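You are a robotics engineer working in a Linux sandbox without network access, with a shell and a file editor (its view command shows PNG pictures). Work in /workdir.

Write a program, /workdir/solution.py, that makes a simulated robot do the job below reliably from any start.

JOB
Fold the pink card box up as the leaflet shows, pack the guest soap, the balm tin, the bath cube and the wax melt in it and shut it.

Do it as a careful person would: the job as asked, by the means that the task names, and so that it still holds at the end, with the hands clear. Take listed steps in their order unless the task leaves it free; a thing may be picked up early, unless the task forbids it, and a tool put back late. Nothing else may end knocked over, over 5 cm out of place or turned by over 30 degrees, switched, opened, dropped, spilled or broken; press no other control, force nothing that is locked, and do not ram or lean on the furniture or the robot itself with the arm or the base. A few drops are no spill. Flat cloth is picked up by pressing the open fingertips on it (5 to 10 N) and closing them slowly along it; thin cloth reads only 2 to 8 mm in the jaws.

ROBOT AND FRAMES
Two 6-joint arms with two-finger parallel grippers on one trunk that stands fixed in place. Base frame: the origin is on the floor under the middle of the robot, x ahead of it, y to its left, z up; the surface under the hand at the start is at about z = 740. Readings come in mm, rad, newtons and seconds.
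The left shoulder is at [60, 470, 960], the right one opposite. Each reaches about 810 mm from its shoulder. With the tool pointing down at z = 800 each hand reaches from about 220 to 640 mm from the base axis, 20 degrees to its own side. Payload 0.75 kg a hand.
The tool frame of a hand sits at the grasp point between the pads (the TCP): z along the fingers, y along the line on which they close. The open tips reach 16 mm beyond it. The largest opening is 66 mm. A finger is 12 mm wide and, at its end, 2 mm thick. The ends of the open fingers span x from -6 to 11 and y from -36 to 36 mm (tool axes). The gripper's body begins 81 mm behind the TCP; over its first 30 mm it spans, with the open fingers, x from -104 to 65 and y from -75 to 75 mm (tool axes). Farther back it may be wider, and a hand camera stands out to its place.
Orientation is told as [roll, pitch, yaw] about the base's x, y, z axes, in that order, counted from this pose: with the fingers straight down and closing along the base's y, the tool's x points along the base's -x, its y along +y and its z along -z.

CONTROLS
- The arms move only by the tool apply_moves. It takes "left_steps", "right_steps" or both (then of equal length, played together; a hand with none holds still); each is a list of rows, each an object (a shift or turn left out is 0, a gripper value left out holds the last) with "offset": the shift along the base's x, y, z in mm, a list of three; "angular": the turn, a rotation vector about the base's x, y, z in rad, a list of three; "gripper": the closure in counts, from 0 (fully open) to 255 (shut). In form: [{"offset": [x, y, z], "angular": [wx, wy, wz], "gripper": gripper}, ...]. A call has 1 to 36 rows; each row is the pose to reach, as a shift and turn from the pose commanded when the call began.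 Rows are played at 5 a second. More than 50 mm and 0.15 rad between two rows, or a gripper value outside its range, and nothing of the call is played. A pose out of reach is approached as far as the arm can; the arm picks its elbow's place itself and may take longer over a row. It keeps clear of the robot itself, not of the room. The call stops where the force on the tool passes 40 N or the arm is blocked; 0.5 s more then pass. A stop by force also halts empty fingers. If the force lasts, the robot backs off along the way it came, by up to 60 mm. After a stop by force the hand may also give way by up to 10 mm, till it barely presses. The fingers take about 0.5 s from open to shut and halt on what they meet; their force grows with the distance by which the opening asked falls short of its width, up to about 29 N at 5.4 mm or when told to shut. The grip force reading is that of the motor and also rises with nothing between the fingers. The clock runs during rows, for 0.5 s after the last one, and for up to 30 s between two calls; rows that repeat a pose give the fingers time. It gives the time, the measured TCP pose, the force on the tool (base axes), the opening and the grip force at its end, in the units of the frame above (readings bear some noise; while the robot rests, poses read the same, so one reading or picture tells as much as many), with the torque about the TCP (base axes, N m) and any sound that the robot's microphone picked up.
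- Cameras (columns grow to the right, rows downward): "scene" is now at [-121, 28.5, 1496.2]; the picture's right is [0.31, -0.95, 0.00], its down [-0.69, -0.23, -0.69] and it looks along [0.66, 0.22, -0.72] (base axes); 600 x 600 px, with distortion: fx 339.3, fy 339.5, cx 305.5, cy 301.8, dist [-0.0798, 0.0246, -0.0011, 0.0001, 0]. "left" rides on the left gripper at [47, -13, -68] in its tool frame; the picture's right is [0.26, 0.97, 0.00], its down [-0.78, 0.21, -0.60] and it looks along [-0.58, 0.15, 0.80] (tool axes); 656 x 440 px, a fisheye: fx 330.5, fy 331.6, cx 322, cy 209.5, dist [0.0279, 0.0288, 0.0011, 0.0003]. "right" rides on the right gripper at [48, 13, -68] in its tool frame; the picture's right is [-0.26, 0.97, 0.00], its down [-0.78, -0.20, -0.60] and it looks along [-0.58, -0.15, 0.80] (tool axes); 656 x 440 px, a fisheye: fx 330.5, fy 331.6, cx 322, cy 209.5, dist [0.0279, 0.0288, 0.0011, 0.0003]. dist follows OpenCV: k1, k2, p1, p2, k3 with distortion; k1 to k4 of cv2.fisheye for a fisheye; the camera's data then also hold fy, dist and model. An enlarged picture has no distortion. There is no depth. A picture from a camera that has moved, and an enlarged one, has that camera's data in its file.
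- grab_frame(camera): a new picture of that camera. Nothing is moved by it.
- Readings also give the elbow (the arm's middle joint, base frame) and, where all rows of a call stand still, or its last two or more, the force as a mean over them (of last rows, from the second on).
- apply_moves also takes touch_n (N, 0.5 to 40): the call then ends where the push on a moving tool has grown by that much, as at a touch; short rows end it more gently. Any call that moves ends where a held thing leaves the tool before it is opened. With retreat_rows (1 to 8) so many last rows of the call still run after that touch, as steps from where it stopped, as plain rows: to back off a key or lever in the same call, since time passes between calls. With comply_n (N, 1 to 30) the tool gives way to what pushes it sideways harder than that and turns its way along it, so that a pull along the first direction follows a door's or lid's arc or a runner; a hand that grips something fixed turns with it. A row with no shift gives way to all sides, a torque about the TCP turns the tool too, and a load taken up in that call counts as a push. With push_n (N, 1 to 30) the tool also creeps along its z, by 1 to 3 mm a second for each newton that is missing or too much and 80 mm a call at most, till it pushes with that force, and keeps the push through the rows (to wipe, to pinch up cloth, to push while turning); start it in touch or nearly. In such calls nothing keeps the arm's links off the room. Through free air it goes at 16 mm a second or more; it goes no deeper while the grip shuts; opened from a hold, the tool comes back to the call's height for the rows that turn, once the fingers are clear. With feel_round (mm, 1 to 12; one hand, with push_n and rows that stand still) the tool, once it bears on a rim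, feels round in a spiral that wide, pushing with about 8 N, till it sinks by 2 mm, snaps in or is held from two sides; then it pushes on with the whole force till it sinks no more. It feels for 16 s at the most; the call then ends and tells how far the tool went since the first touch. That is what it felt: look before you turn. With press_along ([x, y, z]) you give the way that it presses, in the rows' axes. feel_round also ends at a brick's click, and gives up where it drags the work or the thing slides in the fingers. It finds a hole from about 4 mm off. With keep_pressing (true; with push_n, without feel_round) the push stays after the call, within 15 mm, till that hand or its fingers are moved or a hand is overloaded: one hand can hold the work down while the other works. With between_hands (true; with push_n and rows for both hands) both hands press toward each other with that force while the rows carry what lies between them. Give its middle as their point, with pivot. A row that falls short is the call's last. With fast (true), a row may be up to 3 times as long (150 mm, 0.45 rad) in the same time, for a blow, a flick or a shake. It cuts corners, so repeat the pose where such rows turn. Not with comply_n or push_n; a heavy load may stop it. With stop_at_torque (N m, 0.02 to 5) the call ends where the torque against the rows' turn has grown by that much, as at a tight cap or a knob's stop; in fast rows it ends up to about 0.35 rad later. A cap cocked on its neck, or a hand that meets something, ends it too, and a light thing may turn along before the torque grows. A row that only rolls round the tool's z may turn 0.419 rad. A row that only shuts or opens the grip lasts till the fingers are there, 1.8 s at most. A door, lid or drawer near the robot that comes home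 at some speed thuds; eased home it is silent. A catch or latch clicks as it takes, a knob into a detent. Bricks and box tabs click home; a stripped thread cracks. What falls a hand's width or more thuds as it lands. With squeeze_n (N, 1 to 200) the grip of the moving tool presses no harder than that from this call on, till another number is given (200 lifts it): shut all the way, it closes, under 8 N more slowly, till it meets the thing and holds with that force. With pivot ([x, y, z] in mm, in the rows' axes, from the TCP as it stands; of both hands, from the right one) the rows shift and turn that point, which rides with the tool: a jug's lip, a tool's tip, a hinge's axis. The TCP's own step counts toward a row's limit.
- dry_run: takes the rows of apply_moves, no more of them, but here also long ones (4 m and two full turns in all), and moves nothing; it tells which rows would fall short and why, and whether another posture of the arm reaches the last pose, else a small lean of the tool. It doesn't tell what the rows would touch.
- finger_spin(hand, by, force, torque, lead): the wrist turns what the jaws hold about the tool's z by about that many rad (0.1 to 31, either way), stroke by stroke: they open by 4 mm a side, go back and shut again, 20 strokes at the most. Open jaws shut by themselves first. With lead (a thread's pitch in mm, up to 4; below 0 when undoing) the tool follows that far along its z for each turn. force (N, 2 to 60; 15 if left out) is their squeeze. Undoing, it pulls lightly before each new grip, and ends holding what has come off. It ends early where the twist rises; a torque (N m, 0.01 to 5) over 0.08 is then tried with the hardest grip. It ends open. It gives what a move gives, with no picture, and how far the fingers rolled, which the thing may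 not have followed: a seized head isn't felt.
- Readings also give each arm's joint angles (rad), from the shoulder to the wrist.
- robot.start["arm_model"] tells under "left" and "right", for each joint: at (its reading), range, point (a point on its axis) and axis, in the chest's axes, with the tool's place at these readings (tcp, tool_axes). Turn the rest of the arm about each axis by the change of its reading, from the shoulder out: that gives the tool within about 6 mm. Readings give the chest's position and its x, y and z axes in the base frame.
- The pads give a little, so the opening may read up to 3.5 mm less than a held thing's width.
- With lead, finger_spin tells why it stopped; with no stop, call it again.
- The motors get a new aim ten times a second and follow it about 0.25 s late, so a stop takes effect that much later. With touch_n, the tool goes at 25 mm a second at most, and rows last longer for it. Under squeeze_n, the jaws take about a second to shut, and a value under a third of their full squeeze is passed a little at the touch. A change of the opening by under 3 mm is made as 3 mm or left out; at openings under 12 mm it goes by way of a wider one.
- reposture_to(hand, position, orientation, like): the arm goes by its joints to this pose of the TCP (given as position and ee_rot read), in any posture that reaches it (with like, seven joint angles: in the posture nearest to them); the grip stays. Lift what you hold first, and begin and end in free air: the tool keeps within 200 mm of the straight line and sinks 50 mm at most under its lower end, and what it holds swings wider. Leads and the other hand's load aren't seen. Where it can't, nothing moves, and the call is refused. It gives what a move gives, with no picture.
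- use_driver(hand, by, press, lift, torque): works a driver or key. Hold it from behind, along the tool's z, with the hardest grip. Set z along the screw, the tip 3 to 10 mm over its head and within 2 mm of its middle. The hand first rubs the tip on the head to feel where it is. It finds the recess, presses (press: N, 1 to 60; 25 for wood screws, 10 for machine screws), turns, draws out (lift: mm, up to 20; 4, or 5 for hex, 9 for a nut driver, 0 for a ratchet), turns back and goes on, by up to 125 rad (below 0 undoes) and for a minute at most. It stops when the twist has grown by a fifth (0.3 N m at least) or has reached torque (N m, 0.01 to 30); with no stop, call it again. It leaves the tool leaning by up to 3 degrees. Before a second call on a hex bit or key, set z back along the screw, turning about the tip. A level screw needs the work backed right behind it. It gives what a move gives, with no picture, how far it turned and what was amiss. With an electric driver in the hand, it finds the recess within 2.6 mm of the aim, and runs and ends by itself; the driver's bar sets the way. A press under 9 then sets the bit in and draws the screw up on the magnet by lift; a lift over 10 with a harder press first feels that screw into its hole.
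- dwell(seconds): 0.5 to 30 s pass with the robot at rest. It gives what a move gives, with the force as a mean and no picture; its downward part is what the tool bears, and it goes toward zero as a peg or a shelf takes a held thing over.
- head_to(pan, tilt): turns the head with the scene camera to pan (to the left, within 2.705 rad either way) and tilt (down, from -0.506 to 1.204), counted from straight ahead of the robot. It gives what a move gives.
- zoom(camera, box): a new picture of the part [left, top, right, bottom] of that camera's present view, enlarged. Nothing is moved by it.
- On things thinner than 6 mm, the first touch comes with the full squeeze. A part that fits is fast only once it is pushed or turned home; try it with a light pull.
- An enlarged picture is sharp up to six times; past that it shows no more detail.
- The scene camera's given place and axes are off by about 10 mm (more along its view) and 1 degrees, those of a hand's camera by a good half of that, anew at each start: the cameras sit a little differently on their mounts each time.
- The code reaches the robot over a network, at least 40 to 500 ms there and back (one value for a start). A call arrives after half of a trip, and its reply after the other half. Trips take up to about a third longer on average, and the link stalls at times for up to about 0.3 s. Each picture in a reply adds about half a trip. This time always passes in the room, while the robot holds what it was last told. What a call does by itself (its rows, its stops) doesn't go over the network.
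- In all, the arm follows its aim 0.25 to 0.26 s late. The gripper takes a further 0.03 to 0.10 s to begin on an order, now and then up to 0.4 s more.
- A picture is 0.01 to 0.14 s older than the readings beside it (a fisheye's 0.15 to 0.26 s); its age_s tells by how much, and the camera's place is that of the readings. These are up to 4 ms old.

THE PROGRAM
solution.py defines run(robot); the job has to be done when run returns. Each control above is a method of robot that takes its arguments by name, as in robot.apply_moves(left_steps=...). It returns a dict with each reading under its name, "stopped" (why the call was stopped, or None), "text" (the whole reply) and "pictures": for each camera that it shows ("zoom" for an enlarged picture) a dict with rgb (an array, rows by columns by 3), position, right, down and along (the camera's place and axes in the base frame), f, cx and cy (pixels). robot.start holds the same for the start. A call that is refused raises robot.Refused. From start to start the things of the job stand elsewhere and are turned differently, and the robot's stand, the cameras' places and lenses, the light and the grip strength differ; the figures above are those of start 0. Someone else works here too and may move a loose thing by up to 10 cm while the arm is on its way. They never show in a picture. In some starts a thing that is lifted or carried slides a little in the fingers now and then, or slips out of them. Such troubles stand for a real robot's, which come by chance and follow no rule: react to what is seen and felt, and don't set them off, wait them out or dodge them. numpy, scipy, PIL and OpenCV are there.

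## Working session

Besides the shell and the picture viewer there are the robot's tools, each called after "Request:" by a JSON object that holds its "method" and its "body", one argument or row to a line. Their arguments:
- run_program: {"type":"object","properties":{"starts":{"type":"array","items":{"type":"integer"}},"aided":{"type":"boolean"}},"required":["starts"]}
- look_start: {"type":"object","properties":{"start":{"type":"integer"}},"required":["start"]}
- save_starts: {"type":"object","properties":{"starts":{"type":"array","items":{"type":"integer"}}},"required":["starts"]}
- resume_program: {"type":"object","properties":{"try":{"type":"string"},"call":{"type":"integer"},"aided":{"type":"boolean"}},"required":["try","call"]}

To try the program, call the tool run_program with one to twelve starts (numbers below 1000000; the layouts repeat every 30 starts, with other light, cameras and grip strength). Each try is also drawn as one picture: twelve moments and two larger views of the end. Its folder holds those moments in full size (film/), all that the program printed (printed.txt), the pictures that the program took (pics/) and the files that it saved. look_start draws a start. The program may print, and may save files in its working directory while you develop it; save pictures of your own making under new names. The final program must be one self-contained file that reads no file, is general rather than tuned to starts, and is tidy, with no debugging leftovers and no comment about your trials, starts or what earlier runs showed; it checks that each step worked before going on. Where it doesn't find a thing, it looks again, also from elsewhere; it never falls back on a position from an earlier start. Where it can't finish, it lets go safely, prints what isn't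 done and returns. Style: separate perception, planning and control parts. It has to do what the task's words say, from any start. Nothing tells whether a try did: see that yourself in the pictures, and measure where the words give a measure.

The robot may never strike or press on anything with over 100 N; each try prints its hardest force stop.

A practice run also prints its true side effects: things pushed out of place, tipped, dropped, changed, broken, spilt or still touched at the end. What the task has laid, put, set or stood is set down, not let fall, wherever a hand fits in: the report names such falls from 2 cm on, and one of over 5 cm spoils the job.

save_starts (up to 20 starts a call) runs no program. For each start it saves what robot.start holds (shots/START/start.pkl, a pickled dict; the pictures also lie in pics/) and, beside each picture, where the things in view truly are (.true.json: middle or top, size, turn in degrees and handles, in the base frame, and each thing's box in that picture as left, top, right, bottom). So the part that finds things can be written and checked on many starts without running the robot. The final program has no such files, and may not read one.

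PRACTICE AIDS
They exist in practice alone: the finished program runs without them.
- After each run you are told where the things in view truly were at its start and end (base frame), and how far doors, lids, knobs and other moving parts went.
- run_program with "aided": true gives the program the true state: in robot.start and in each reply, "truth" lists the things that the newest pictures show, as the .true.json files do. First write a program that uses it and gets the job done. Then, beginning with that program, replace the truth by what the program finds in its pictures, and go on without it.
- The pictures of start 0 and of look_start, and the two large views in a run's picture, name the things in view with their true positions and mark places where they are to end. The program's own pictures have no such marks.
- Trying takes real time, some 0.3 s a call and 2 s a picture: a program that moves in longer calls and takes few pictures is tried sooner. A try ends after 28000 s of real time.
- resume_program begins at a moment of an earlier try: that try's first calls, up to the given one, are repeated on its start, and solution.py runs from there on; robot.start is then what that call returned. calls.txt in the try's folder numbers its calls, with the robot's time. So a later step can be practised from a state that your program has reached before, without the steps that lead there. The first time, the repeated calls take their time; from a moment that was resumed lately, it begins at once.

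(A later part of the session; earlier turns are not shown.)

```bash
cd /workdir; ls; wc -l *.py
```

```text
__pycache__
calib.py
calib2.py
calib3.py
cam.py
carton.py
clear.py
core.py
core_old.py
dev.py
ex1.py
exp.py
fake.py
fr.py
fr2.py
hinge.py
job.py
l.sh
lib.py
mont.py
pics
plan.py
runs
sel.sh
shots
solution.py
start0
tmp
   59 calib.py
   33 calib2.py
   18 calib3.py
   20 cam.py
   49 carton.py
   26 clear.py
  173 core.py
  135 core_old.py
   34 dev.py
   20 ex1.py
   30 exp.py
   32 fake.py
   17 fr.py
   13 fr2.py
   16 hinge.py
  251 job.py
   92 lib.py
   15 mont.py
  202 plan.py
    3 solution.py
 1238 total
```

```bash
cd /workdir; cat core.py carton.py
```

```text
import numpy as np, cv2
UP=np.array([0.,0.,1.])
DOWNWARD=np.diag([-1.,1.,-1.])
HANDS=('left','right')
OPEN=66.
rad=np.radians
def unit(v):
    v=np.asarray(v,float); return v/np.linalg.norm(v)
def turn(v): return cv2.Rodrigues(np.asarray(v,float))[0]
def turn_vector(R):
    w=0.5*np.array([R[2,1]-R[1,2],R[0,2]-R[2,0],R[1,0]-R[0,1]]); s=np.linalg.norm(w)
    a=np.arctan2(s,0.5*(np.trace(R)-1))
    if a>3.0: return cv2.Rodrigues(R)[0].ravel()
    return w*(a/s) if s>1e-12 else w
def yaw_turn(a): return turn([0,0,a])
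def cross(a,b): return np.array([a[1]*b[2]-a[2]*b[1],a[2]*b[0]-a[0]*b[2],a[0]*b[1]-a[1]*b[0]])
def tool(z,y):
    z=unit(z); y=np.asarray(y,float); y=unit(y-z*(y@z)); return np.array([cross(y,z),y,z]).T
def wrap(a): return (a+np.pi)%(2*np.pi)-np.pi
JOINTS=[0,1,3,4,5,6]
class Chain:
    def __init__(s,m,chest):
        s.at=np.array(m['at'])[JOINTS]; s.limits=np.array(m['range'])[JOINTS]
        s.points=np.array(m['point'])[JOINTS]+chest; s.axes=np.array([unit(a) for a in np.array(m['axis'])[JOINTS]])
        s.tcp=np.array(m['tcp'])+chest; U,_,V=np.linalg.svd(np.array(m['tool_axes']).T); s.R=U@V
        tcp,_,P,A=s.forward(np.zeros(6)); s.sign=np.sign(A.sum(1))
        s.shoulder=P[1]; s.upper=np.linalg.norm(P[2]-P[1]); s.crook=np.arctan2(P[2,0]-P[1,0],P[2,2]-P[1,2])
        s.fore=np.linalg.norm(P[4]-P[2]); s.hand=np.linalg.norm(tcp-P[4])
    def forward(s,q):
        R=np.eye(3); t=np.zeros(3); P=np.empty((6,3)); A=np.empty((6,3))
        for i in range(6):
            P[i]=R@s.points[i]+t; A[i]=R@s.axes[i]
            R=R@turn(s.axes[i]*(q[i]-s.at[i])); t=P[i]-R@s.points[i]
        return R@s.tcp+t,R@s.R,P,A
    def inverse(s,p,R):
        """Joint angles with the elbow up and the wrist bent down, and the room (rad) left to the nearest limit."""
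        w=p-s.hand*R[:,2]-s.shoulder; d=np.linalg.norm(w)
        c=(d*d-s.upper**2-s.fore**2)/(2*s.upper*s.fore); bend=np.arccos(np.clip(c,-1,1))
        rise=np.arctan2(np.hypot(w[0],w[1]),w[2])-np.arctan2(s.fore*np.sin(bend),s.upper+s.fore*np.cos(bend))
        q=np.array([np.arctan2(w[1],w[0]),rise-s.crook,bend+s.crook,0,0,0])
        M=turn([0,-q[1]-q[2],0])@yaw_turn(-q[0])@R
        q[3:]=np.arctan2(M[1,2],M[0,2]),np.arccos(np.clip(M[2,2],-1,1)),np.arctan2(M[2,1],-M[2,0])
        q*=s.sign
        room=min((q-s.limits[:,0]).min(),(s.limits[:,1]-q).min(),q[4]-0.15,bend-0.15 if c<1 else 1-c-0.15)
        return q,room
    def gravity(s,q):
        p,R,P,A=s.forward(q)
        parts=[(1,0.8,P[1]+(P[2]-P[1])*0.69),(2,0.32,P[2]+(P[4]-P[2])*0.35),(3,0.41,P[2]+(P[4]-P[2])*0.84),(5,0.715,P[4]+R[:,2]*96-R[:,0]*10)]
        return np.array([-9.81e-3*sum(m*cross(A[i],c-P[i])[2] for j,m,c in parts if j>=i) for i in range(6)])
BASE_PIVOT=np.array([400.,0,800])
LAG=np.array([4,10.6,7.6,1.2,1.4,4.8])*1e-3
SAG=np.array([0,2.6,2.7,15,11,0])*1e-3
STIFFNESS=np.array([250,265,227,60,120,20.])
class Unreachable(Exception): pass
class Arm:
    """calib: 0-5 joint offsets (0.01 rad), 6-11 camera mount, 12-17 base"""
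    def __init__(s,name,start):
        s.name=name; s.chain=Chain(start['arm_model'][name],np.array([0,0,960.]))
        s.calib=np.zeros(18); s.update(start)
        s.aim=s.q.copy(); s.way=np.zeros(6); s.trust=0
        s.sent=(s.read[0]+[0,0,8],DOWNWARD); s.opening=OPEN
    def update(s,r):
        rpy=r[s.name+'_ee_rot']; R=turn([0,0,rpy[2]])@turn([0,rpy[1],0])@turn([rpy[0],0,0])@DOWNWARD
        s.read=(np.array(r[s.name+'_position']),R); s.q=np.array(r[s.name+'_joint angles'])[JOINTS]
        q,room=s.chain.inverse(*s.read)
        if np.abs(q-s.q).max()<0.01: s.q=q
        s.force=np.array(r[s.name+'_contact_force']); s.width=r[s.name+'_width']
    def true_pose(s,q=None,c=None):
        c=s.calib if c is None else c
        p,R=s.chain.forward((s.q if q is None else q)+c[:6]*.01)[:2]; B=turn(c[12:15]*.01)
        return B@(p-BASE_PIVOT)+BASE_PIVOT+c[15:18],B@R
    def joints_for(s,p,R):
        c=s.calib; B=turn(c[12:15]*.01)
        q,room=s.chain.inverse(B.T@(p-c[15:18]-BASE_PIVOT)+BASE_PIVOT,B.T@R)
        q=q-c[:6]*.01
        return q,min(room,q[4]-0.15,q[2]-s.chain.crook-0.15,*(s.chain.limits[:,1]-q),*(q-s.chain.limits[:,0]))
    def command_for(s,q,force=None):
        s.way=np.clip(s.way+(q-s.aim)/0.002,-1,1); s.aim=q
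        q1=q+LAG*s.way-SAG*s.chain.gravity(q)
        if force is not None:
            p,R,P,A=s.chain.forward(q); q1=q1+np.cross(A,p+16*R[:,2]-P)@force*1e-3/STIFFNESS
        return s.chain.forward(q1)[:2]
    def force_to_close_in(s):
        """The added force at the fingertips that would take up the present lag."""
        p,R,P,A=s.chain.forward(s.aim); levers=np.cross(A,p+16*R[:,2]-P)
        return np.linalg.solve(levers.T@(levers*1e-3/STIFFNESS[:,None]),levers.T@(s.aim-s.q))
    def learn(s):
        p,R=s.chain.forward(s.aim)[:2]; p1,R1=s.chain.forward(s.q)[:2]; s.trust+=1; gain=max(1/s.trust,0.15)
        s.sent=(s.sent[0]+gain*(p1-p),turn(gain*turn_vector(R1@R.T))@s.sent[1])
    def camera(s,pic,q,c=None):
        c=s.calib if c is None else c
        p0,R0=s.chain.forward(q)[:2]; p,R=s.true_pose(q,c)
        axes=np.array([pic['right'],pic['down'],pic['along']]).T
        return R@turn(c[6:9]*.01)@R0.T@axes, p+R@(R0.T@(pic['position']-p0)+c[9:12])
_log=None
def log(*a):
    global _log
    if _log is None: _log=open('log.txt','w'); np.set_printoptions(suppress=True,precision=1,linewidth=200)
    print(*a,file=_log,flush=True)
def between(a,b,t): return a[0]+(b[0]-a[0])*t,turn(turn_vector(b[1]@a[1].T)*t)@a[1]
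def steps(a,b,shift,angle): return max(1,int(np.ceil(max(np.linalg.norm(b[0]-a[0])/shift,np.linalg.norm(turn_vector(b[1]@a[1].T))/angle))))
class Motion:
    def __init__(s,robot):
        s.robot=robot; s.arms={h:Arm(h,robot.start) for h in HANDS}; s.reply=robot.start
    def goal(s,h):
        a=s.arms[h]; return (*a.true_pose(a.aim),a.opening)
    def joints(s,h,pose):
        q,room=s.arms[h].joints_for(np.asarray(pose[0],float),pose[1])
        if room<0.1: log('  !! room',h,round(room,2),q*57.3)
        if room<0: raise Unreachable(h)
        return q
    def go(s,**goals):
        """free air, by the joints"""
        ends={h:s.joints(h,g) for h,g in goals.items()}
        n=int(max(np.abs((ends[h]-s.arms[h].aim)/[.08,.08,.1,.14,.14,.14]).max() for h in ends))+2
        track={h:[(s.arms[h].aim+(ends[h]-s.arms[h].aim)*t,goals[h][2] if len(goals[h])>2 else None,None) for t in [*np.linspace(0,1,n+1)[1:],1]] for h in ends}
        ok=s.play(track)
        if ok:
            for h in ends: s.arms[h].learn()
        return ok
    def move(s,step=30,turn_step=0.12,hold=0,force={},**kw):
        paths={h:kw.pop(h) for h in HANDS if h in kw}
        track={h:[] for h in paths}; prev={h:s.goal(h) for h in paths}
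        for i in range(max(len(p) for p in paths.values())):
            W={h:paths[h][min(i,len(paths[h])-1)] for h in paths}
            k=max(steps(prev[h],W[h],step,turn_step) for h in paths)
            for h in paths:
                loads=np.reshape(force.get(h,np.zeros(3)),(-1,3)); before,load=loads[np.clip([i-1,i],0,len(loads)-1)]
                track[h]+=[(s.joints(h,between(prev[h],W[h],t)),prev[h][2]+(W[h][2]-prev[h][2])*t,before+(load-before)*t) for t in np.arange(1,k+1)/k]; prev[h]=W[h]
        return s.play({h:t+t[-1:]*hold for h,t in track.items()},**kw)
    def lag(s,hand): return np.linalg.norm(s.arms[hand].true_pose()[0]-s.goal(hand)[0])
    def follow(s,hand,path,loads,most,near=3.5,watch=None):
        """Pose by pose against the loads, pushing as much harder as the arm lags; False where it falls behind."""
        extra=np.zeros(3)
        for pose,load in zip(path,loads):
            for _ in range(3):
                force=load+extra; force=force*min(1,most/max(np.linalg.norm(force),1e-9))
                if not s.move(**{hand:[pose]},force={hand:force},step=15): return False
                if watch: watch(force)
                extra=force-load+0.7*s.arms[hand].force_to_close_in()
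                if s.lag(hand)<near: break
            if s.lag(hand)>3*near: return False
        return True
    def play(s,track,**kw):
        full={h:[] for h in track}; prev={h:s.arms[h].sent for h in track}
        for i in range(len(next(iter(track.values())))):
            W={h:s.arms[h].command_for(track[h][i][0],track[h][i][2]) for h in track}
            k=max(steps(prev[h],W[h],49,0.148) for h in track)
            for h in track:
                full[h]+=[(*between(prev[h],W[h],j/k),track[h][i][1]) for j in range(1,k+1)]; prev[h]=W[h]
        for i in range(0,len(next(iter(full.values()))),36):
            args={}
            for h in full:
                a=s.arms[h]; args[h+'_steps']=[]
                for p,R,g in full[h][i:i+36]:
                    row={'offset':(p-a.sent[0]).tolist(),'angular':turn_vector(R@a.sent[1].T).tolist()}
                    if g is not None: a.opening=g; row['gripper']=int(round(255*(1-g/OPEN)))
                    args[h+'_steps'].append(row)
                a.sent=(p,R)
            s.note(s.robot.apply_moves(**args,**kw))
            short='out of reach' in s.reply['text']
            if s.reply['stopped'] or short:
                log('  !! STOPPED',s.reply['stopped'])
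                for h in full:
                    a=s.arms[h]; a.aim=a.q.copy(); a.trust=0
                    a.sent=a.command_for(a.q) if short else a.read
                return False
        return True
    def note(s,r):
        s.reply=r
        for a in s.arms.values(): a.update(r)
        for l in r['text'].split('\n'):
            if not l.startswith(('left_','right_','time_s','chest','head pan','stops so far')) and 'joints allow' not in l: log('  text:',l[:300])
from core import *
TABLE=740.0
HALF_CARD=1.4
def mirrored(points): return [(-x,y) for x,y in points[::-1]]
def symmetric(points): return points+mirrored(points)
# name: parent, a point of the crease, the way out from the crease, outline (all in the flat blank)
PANELS={'base':(None,None,None,symmetric([(96.5,-81.5),(96.5,81.5)])),
 'front wall':('base',(0,81.5),(0,1),symmetric([(97.5,81.5),(97.5,132.5)])),
 'wall top':('front wall',(0,132.5),(0,1),symmetric([(94,132.5),(93.7,139.5)])),
 'inner wall':('wall top',(0,139.5),(0,1),symmetric([(93.7,139.5),(92,188.3),(71,188.3),(69,191.2),(37,191.2),(35,188.3)])),
 'back wall':('base',(0,-81.5),(0,-1),symmetric([(96.5,-132.6),(96.5,-81.5)])),
 'lid':('back wall',(0,-132.6),(0,-1),symmetric([(92,-285.7),(92,-132.6)])),
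 'flap':('lid',(0,-285.7),(0,-1),symmetric([(76.5,-327.6),(87,-285.7)]))}
for name,sign,flip in (('far',1,list),('near',-1,mirrored)):
    PANELS[name+' side']=('base',(96.5*sign,0),(sign,0),flip([(96.5,-78.2),(147.7,-78.2),(147.7,78.2),(96.5,78.2)]))
    PANELS[name+' front ear']=(name+' side',(123*sign,78.2),(0,1),flip([(99.5,78.2),(146,78.2),(146,118.5),(136.5,138),(99.5,138)]))
    PANELS[name+' back ear']=(name+' side',(123*sign,-78.2),(0,-1),flip([(99.5,-136),(136,-136),(146,-116),(146,-78.2),(99.5,-78.2)]))
    PANELS[name+' wing']=('lid',(92*sign,-224),(sign,0),flip([(92,-278),(135.5,-262),(135.5,-186),(123,-163),(112,-149),(102,-141.5),(92,-139)]))
class Carton:
    """Pose of the base and the angle of each crease."""
    def __init__(s,centre,axes,angles=None):
        s.centre=np.array(centre,float); s.axes=axes; s.angles=dict.fromkeys(list(PANELS)[1:],0.0); s.angles.update(angles or {})
    def changed(s,**kw):
        return Carton(kw.get('centre',s.centre),kw.get('axes',s.axes),{**s.angles,**kw.get('angles',{})})
    def frame(s,name):
        parent,point,out,_=PANELS[name]
        if parent is None: return s.axes,s.centre
        R,t=s.frame(parent); point=np.array([*point,0.]); fold=turn(np.array([out[1],-out[0],0])*s.angles[name])
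        return R@fold,t+R@(point-fold@point)
    def at(s,name,points):
        R,t=s.frame(name); return np.asarray(points,float)@R.T+t
    def crease(s,name):
        """origin and axes (out, along, up) of a crease in its parent panel"""
        parent,point,out,_=PANELS[name]; R,t=s.frame(parent)
        return R@[*point,0]+t,R@np.array([[out[0],out[1],0],[-out[1],out[0],0],[0,0,1]],float).T
    def distance(s,points):
        """From each point to the nearest panel, taken as a rectangle."""
        nearest=np.full(len(points),np.inf)
        for name,(*_,outline) in PANELS.items():
            R,t=s.frame(name); local=(points-t)@R
            local[:,:2]-=np.clip(local[:,:2],np.min(outline,0),np.max(outline,0))
            nearest=np.minimum(nearest,np.einsum('ij,ij->i',local,local))
        return np.sqrt(nearest)-HALF_CARD
    def tilted(s,angle):
        """With the front lifted and the lid's crease left on the table."""
        R=turn(s.axes[:,0]*angle); pivot=s.at('base',[*PANELS['lid'][1],0])
        return s.changed(centre=pivot+R@(s.centre-pivot),axes=R@s.axes)
    def yaw(s): return np.arctan2(s.axes[1,0]-s.axes[0,1],s.axes[0,0]+s.axes[1,1])
def flat_carton(x,y,yaw,**angles): return Carton([x,y,TABLE+HALF_CARD],yaw_turn(yaw),{k.replace('_',' '):np.radians(v) for k,v in angles.items()})
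```

```bash
cd /workdir; cat plan.py
```

```text
from carton import *
from scipy.spatial import cKDTree
TIP=16.0
PAD_MIDDLE=2.0
WIDTH={'side':51.2,'wing':43.5,'flap':41.9,'wall':48.8}
FRONT={'front wall':0.3,'wall top':0.35,'inner wall':0.35}
LIFTS=(0,30,60,100,150)
PLATE_X,PLATE_Z=176.0,843.0
def box_points(x,y,z,gap=14):
    grid=np.stack(np.meshgrid(*[np.linspace(a,b,int((b-a)/gap)+2) for a,b in (x,y,z)],indexing='ij'),-1)
    shell=np.ones(grid.shape[:3],bool); shell[1:-1,1:-1,1:-1]=False
    return grid[shell]
BODY=np.vstack([box_points(*b) for b in (((-22,20),(-77,77),(-102,-77)),((-43,12),(-22,22),(-150,-90)),((-120,-62),(-25,25),(-145,-98)),((38,65),(-15,15),(-97,-60)),((-43,25),(-36,36),(-215,-145)))])
FINGER=np.array([(x,y,TIP-66*t) for t in np.linspace(0,1.35,12) for x in np.linspace(-5-25*min(t,1),7+20*min(t,1),3) for y in (6.5*min(t,1),2+25*min(t,1))])
def hand_points(pose,skip=0):
    p,R,opening=pose; finger=FINGER[FINGER[:,2]<=TIP-skip]+[0,opening/2,0]
    return np.vstack([finger,finger*[1,-1,1],BODY])@R.T+p
def panel_points(carton,names,gap=7):
    points=[]
    for name in names:
        outline=np.array(PANELS[name][3],np.float32); low,high=outline.min(0),outline.max(0)
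        xs,ys=(np.linspace(a,b,int((b-a)/gap)+2) for a,b in zip(low,high))
        points.append(carton.at(name,[(x,y,0) for x in xs for y in ys if cv2.pointPolygonTest(outline,(float(x),float(y)),True)>-0.1]))
    return np.vstack(points)
def swept(stroke): return np.vstack([hand_points(pose) for pose in stroke])
def leaning(lean,azimuth,yaw):
    """Tool axes with the wrist leaning toward the azimuth."""
    return turn(lean*np.array([-np.sin(azimuth),np.cos(azimuth),0]))@yaw_turn(yaw)@DOWNWARD
def fingertip_at(point,R,opening=0,finger=0):
    return point-R@[PAD_MIDDLE,finger*opening/2,TIP],R,opening
def touching(point,R,normal=UP):
    """The shut fingertips rest on a surface at this point."""
    corner=min(([x,y,TIP] for x in (-6,10) for y in (-2,2)),key=lambda c:R@c@normal)
    p=point-R@[PAD_MIDDLE,0,TIP]
    return p+normal*((point-p-R@corner)@normal),R,0
def shifted(pose,by,opening=None): return pose[0]+by,pose[1],pose[2] if opening is None else opening
def carried(pose,old,new):
    """The pose that goes along with a carton that is moved."""
    R=new.axes@old.axes.T
    return new.centre+R@(pose[0]-old.centre),R@pose[1],pose[2]
class Planner:
    def __init__(s,arms): s.arms=arms; s.fixed=np.zeros((0,3))
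    def margin(s,hand,stroke,tree,floor=-np.inf):
        arm=s.arms[hand]; joints=[arm.joints_for(*pose[:2]) for pose in stroke]
        worst=min(30,150*min(room for _,room in joints))
        if len(stroke)>1 and np.abs(np.diff([q for q,_ in joints],axis=0)).max()>2: return -100
        for pose in stroke:
            if worst<=floor: break
            P=hand_points(pose,skip=20)
            plate=np.maximum(P[:,0]-PLATE_X,P[:,2]-PLATE_Z)
            worst=min(worst,plate.min()+5,2.5*(P[-len(BODY):,2].min()-TABLE-3))
            if tree: worst=min(worst,1.5*(tree.query(P,distance_upper_bound=40)[0].min()-4))
        return worst
    def best(s,hand,options,make,avoid=(),cost=lambda *o:0):
        """The option whose stroke keeps farthest from joint limits and obstacles."""
        points=np.vstack([s.fixed,*avoid]); tree=cKDTree(points) if len(points) else None
        top,chosen=-np.inf,None
        for option in sorted(options,key=lambda o:cost(*o)):
            price=cost(*option); score=s.margin(hand,make(*option),tree,top+price)-price
            if score>top: top,chosen=score,option
        log('  plan',hand,np.round(chosen,2).tolist(),'margin %.0f'%(top+cost(*chosen)))
        if top+cost(*chosen)<-3: raise Unreachable(hand)
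        return chosen
    def route(s,hand,start,end,carton,avoid):
        """How far to rise before a free move and to come down after it, so that the hand keeps clear."""
        arm=s.arms[hand]; tree=cKDTree(np.vstack([s.fixed,avoid])); top,chosen=-np.inf,None
        for lifts in sorted([(a,b) for a in LIFTS for b in LIFTS],key=sum):
            (first,room),(last,more)=(arm.joints_for(pose[0]+lift*UP,pose[1]) for pose,lift in zip((start,end),lifts))
            if any(lift and spare<0.05 for lift,spare in zip(lifts,(room,more))): continue
            T=np.linspace(0,1,int(np.abs(last-first).max()/0.15)+8)
            P=np.stack([hand_points((*arm.true_pose(first+(last-first)*t),max(start[2],end[2])))[::2] for t in T]); flat=P.reshape(-1,3)
            near=np.minimum.reduce([carton.distance(flat),tree.query(flat,distance_upper_bound=40)[0],flat[:,2]-TABLE,np.maximum(flat[:,0]-PLATE_X,flat[:,2]-PLATE_Z)+15])
            wanted=np.minimum(22,8+0.25*np.minimum(*(np.linalg.norm(P-P[i],axis=2) for i in (0,-1))))
            score=(near-wanted.ravel()).min()
            if score>top: top,chosen=score,lifts
            if top>0: break
        if top<0: log('  !! route',hand,chosen,round(top))
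        return chosen
    def press(s,hand,spots,avoid=(),also=lambda pose:[]):
        """A pose for the shut fingertips on one of the spots."""
        side=np.pi/2*(1 if hand=='left' else -1)
        options=[(i,rad(lean),side+rad(off),rad(roll)) for i in range(len(spots)) for lean in (0,20,30,38) for off in ((0,) if lean==0 else (-60,-30,0,30,60)) for roll in (0,90,180,270)]
        pose=lambda i,lean,azimuth,roll:touching(spots[i],leaning(lean,azimuth,azimuth+roll))
        return pose(*s.best(hand,options,lambda *o:[pose(*o),shifted(pose(*o),70*UP),*also(pose(*o))],avoid,lambda i,lean,*_:2*i+5*lean))
FINGER_EDGES=np.array([(x,y,TIP-66*t) for t in np.linspace(0,.9,41) for x in np.linspace(-5-25*t,7+20*t,9) for y in (6.5*t,2+25*t)])
def finger_points(pose,finger): return (FINGER_EDGES+[0,pose[2]/2,0])*[1,finger,1]@pose[1].T+pose[0]
def gap(carton,name,points,beyond=0):
    """How far the points stay off the panel's outer face."""
    R,t=carton.frame(name); local=(points-t)@R; outline=np.array(PANELS[name][3])
    over=((local[:,:2]>=outline.min(0)-beyond)&(local[:,:2]<=outline.max(0)+beyond)).all(1)
    return -HALF_CARD-local[over,2].max() if over.any() else np.inf
def on_panel(name,out,along=0):
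    """A place on a panel, measured from its crease."""
    _,point,way,_=PANELS[name]
    return [point[0]+out*way[0]-along*way[1],point[1]+out*way[1]+along*way[0],0]
def pushing(carton,name,place,R,opening=0,finger=0,off=0):
    """A finger (both, if 0) bears on the panel's outer face."""
    pose=fingertip_at(carton.at(name,place),R,opening,finger)
    points=np.vstack([finger_points(pose,f) for f in ([finger] if finger else [-1,1])])
    return shifted(pose,(gap(carton,name,points)-off)*carton.frame(name)[0][:,2])
def rolling(carton,name,place,R,finger,backing,slack,off=0,beyond=0,least=0):
    """One finger pushes a panel while the other backs the panel that it hangs on."""
    pose=pushing(carton,name,place,R,OPEN,finger,off); closing=finger*R[:,1]
    facing=max(0.3,closing@carton.frame(backing)[0][:,2])
    spare=np.clip((gap(carton,backing,finger_points(pose,-finger),beyond)-slack)/facing,0,OPEN-least)
    return shifted(pose,closing*spare/2,OPEN-spare)
class Fork:
    """The jaws take a panel by its faces and turn it."""
    def __init__(s,name,along,start,lean,flip,depth=32):
        s.name,s.along,s.start,s.lean,s.flip,s.depth=name,along,start,lean,flip,depth
        s.width=WIDTH[name.split()[-1]]; s.creases=FRONT if name=='inner wall' else {name:1}
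    def bent(s,carton,angle): return carton.changed(angles={k:share*angle for k,share in s.creases.items()})
    def axes(s,carton):
        way=PANELS[s.name][2]; R=carton.frame(s.name)[0]
        return R@[*way,0],R@[-way[1],way[0],0],R[:,2]
    def edge(s,carton): return carton.at(s.name,on_panel(s.name,s.width,s.along))
    def pose(s,carton,angle=None,opening=0,across=0):
        bent=carton if angle is None else s.bent(carton,angle); out,along,normal=s.axes(bent)
        R=tool(-np.cos(s.lean)*out-np.sin(s.lean)*along,s.flip*normal)
        return fingertip_at(s.edge(bent)-s.depth*out+across*normal+UP,R,opening)
    def approach(s,carton,level):
        """With open jaws, till the lower finger lies under the panel's lifted edge."""
        bent=s.bent(level,s.start); slope=s.axes(bent)[0]
        pose=shifted(s.pose(level,s.start,OPEN,across=OPEN/2-2),s.edge(carton)-s.edge(bent)-UP)
        pose=shifted(pose,max(0,TABLE+1.5-hand_points(pose)[:2*len(FINGER),2].min())/slope[2]*slope)
        out=(s.depth*np.cos(s.start)+10)*unit(slope*[1,1,0])
        return [shifted(pose,out+40*UP),shifted(pose,out),pose]
    def arc(s,carton,first,last,step=12):
        return [s.pose(carton,a) for a in np.linspace(first,last,int(abs(last-first)/rad(step))+2)]
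def through(keys,step):
    keys=np.array(keys,float)
    return [a+(b-a)*t for a,b in zip(keys,keys[1:]) for t in np.linspace(0,1,int(np.abs(b-a).max()/step)+2)[1:]]
def front_at(carton,degrees): return carton.changed(angles=dict(zip(FRONT,rad(degrees[:3]))))
def pinching(carton,name,place,pointing,flip,opening=0):
    """The jaws lie on both faces of a panel and point as nearly as they can in the given way."""
    normal=carton.frame(name)[0][:,2]
    return fingertip_at(carton.at(name,place),tool(pointing-normal*(pointing@normal),flip*normal),opening)
def ear_stroke(carton,name,last,pointing,flip):
    """The jaws take an ear from above and swing it round."""
    side=PANELS[name][0]; first=carton.angles[name]; place=[PANELS[side][2][0]*(96.5+35),PANELS[name][2][1]*(78.2+45),0]
    angles=np.linspace(first,last,int((last-first)/rad(12))+2)
    return [pinching(carton.changed(angles={name:a,side:min(carton.angles[side],rad(89))}),name,place,pointing,flip) for a in angles]
def front_stroke(carton,along,lean,flip):
    """The inner finger curls the front over the ears, the outer one stands the wall up, and both pinch it home."""
    now=np.degrees([carton.angles[k] for k in FRONT])
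    keys=np.array([(*now,42,60,0,0,42),(60,42,20,42,40,5,3,42),(82,52,25,38,20,2,6,42),(88,68,30,20,14,1,6,42),(89,84,33,5,8,1,6,43),(89,95,42,-4,4,1,7,44),(89,95,60,-8,1,0,9,44),(90,75,105,-8,-6,-3,0,42)])
    def pose(state,off=0):
        bent=front_at(carton,state); tilt=rad(state[3])
        R=tool(carton.axes@[np.tan(lean),-np.sin(tilt),-np.cos(tilt)],flip*carton.axes@[0,np.cos(tilt),-np.sin(tilt)])
        pose=rolling(bent,'inner wall',on_panel('inner wall',state[7],along),R,-flip,'front wall',state[4],off,np.interp(state[4],[0,10],[4,150]))
        return pose
    states=[a+(b-a)*t for a,b in zip(keys,keys[1:]) for t in (.5,1)]
    loads=[carton.axes@[0,-state[5],-state[6]] for state in states]
    return [pose(keys[0],10)]+[pose(state) for state in states],loads
def side_stroke(carton,name,last,lean,roll):
    """The shut fingertips press a raised side over onto the base."""
    yaw=carton.yaw(); R=leaning(lean,yaw+np.pi/2,yaw+roll); first=carton.angles[name]
    place=[PANELS[name][2][0]*(96.5+40),25,0]; angles=np.linspace(first,last,int((last-first)/rad(12))+2)
    bent=[carton.changed(angles={name:a}) for a in angles]
    loads=[np.interp(a,[first,rad(100),rad(135),rad(150)],[0,8,10,19])*b.frame(name)[0][:,2] for a,b in zip(angles,bent)]
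    return [pushing(carton,name,place,R,off=10)]+[pushing(b,name,place,R) for b in bent],loads
def bent_to(carton,names,degrees): return carton.changed(angles=dict(zip(names,rad(degrees[:len(names)]))))
BACK=('back wall','lid','flap')
def degrees_of(carton,names): return tuple(np.degrees([carton.angles[k] for k in names]))
def wing_stroke(carton,name,lean,flip,whole):
    """The jaws take a wing by its upper end, turn it, lay the lid on the table and press the wing over.

    Keys: share of the lid's rise (%), wing, roll and lean of the hand, opening, load inward and load down."""
    sign=PANELS[name][2][0]; place=[sign*122,-244.6,0]; back,lid,now=degrees_of(carton,[*BACK[:2],name])
    def pose(state):
        share=state[0]/100; bent=bent_to(carton,[*BACK[:2],name],[back*max(0,1.3*share-.3),lid*share,state[1]])
        axes=bent_to(bent,[name],state[2:3]).frame(name)[0]; slant=rad(state[3])
        R=tool(axes@[-sign*np.sin(slant),np.cos(slant),0],flip*axes[:,2])
        return pushing(bent,name,place,R,state[4],-flip) if state[4] else fingertip_at(bent.at(name,place),R)
    keys=[(100,now,now,lean,0,0,0),(100,95,95,lean,0,0,0)]
    if whole: keys+=[(0,105,105,100,0,0,4),(0,120,120,103,0,1,6),(0,125,112,103,12,4,10),(0,135,102,100,24,4,13),(0,148,95,97,30,3,15),(0,160,92,95,30,3,18),(0,160,92,95,30,3,18),(0,125,90,95,30,0,0),(0,92,90,95,34,0,0)]
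    else: keys+=[(100,115,115,lean,0,0,0),(100,62,62,lean,0,0,0)]
    states=through(keys,14)
    return [pose(keys[0])]+[pose(k) for k in states],[carton.axes@[-sign*k[5],0,-k[6]] for k in states]
def lid_stroke(carton,slack,lean,flip):
    """The jaws take the flap, crease the back wall by a pull and the lid by a push, and fold the flap.

    Keys: back wall, lid, flap, load ahead and load up."""
    back,lid,flap=degrees_of(carton,BACK); fork=Fork('flap',0,0,lean,flip)
    keys=[(back,max(lid,45-back-flap),flap,0,0),(18,52,slack,2,6),(45,40,slack,1,8),(72,24,slack,1,9),(30,68,slack,1,-4),(22,16,105,0,0),(36,30,58,0,0)]
    start=bent_to(carton,BACK,keys[0]); states=through(keys,12)
    ready=shifted(fork.pose(start,None,OPEN,across=OPEN/2-5),fork.edge(carton)-fork.edge(start))
    return [ready]+[fork.pose(bent_to(carton,BACK,k)) for k in [keys[0]]+states],[carton.axes@[0,*k[3:]] for k in states]
def shutting(carton,state,lean,flip,off=0):
    """The fingertips push low on the lid. State: back wall, lid and slope of the hand."""
    slope=rad(state[2]); z=carton.axes@[np.sin(lean)*np.cos(slope),np.cos(lean)*np.cos(slope),-np.sin(slope)]
    R=tool(z,flip*carton.axes@[0,np.sin(slope),np.cos(slope)])
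    return pushing(bent_to(carton,BACK[:2],state),'lid',on_panel('lid',48),R,off=off)
def tucking(carton,state,lean,flip,off=0):
    """The fingertips push the flap in. State: back wall, lid, flap."""
    R=tool(carton.axes@[np.tan(lean),-1,-0.9],flip*UP)
    return pushing(bent_to(carton,BACK,state),'flap',on_panel('flap',29),R,off=off)
TREATS={'guest soap':((60,40,22),(-38,-30)),'wax melt':((50,36,18),(34,-30)),'bath cube':((38,38,24),(42,24)),'balm tin':((42,42,19),(-42,28))}
def gripping(foot,yaw,height,lean,flip,opening):
    """Across a treat that stands on this point with its length along the yaw."""
    along=np.array([np.cos(yaw),np.sin(yaw),0]); R=tool(-np.tan(lean)*along-UP,flip*cross(along,UP))
    return fingertip_at(foot+0.4*height*UP,R,opening)
```

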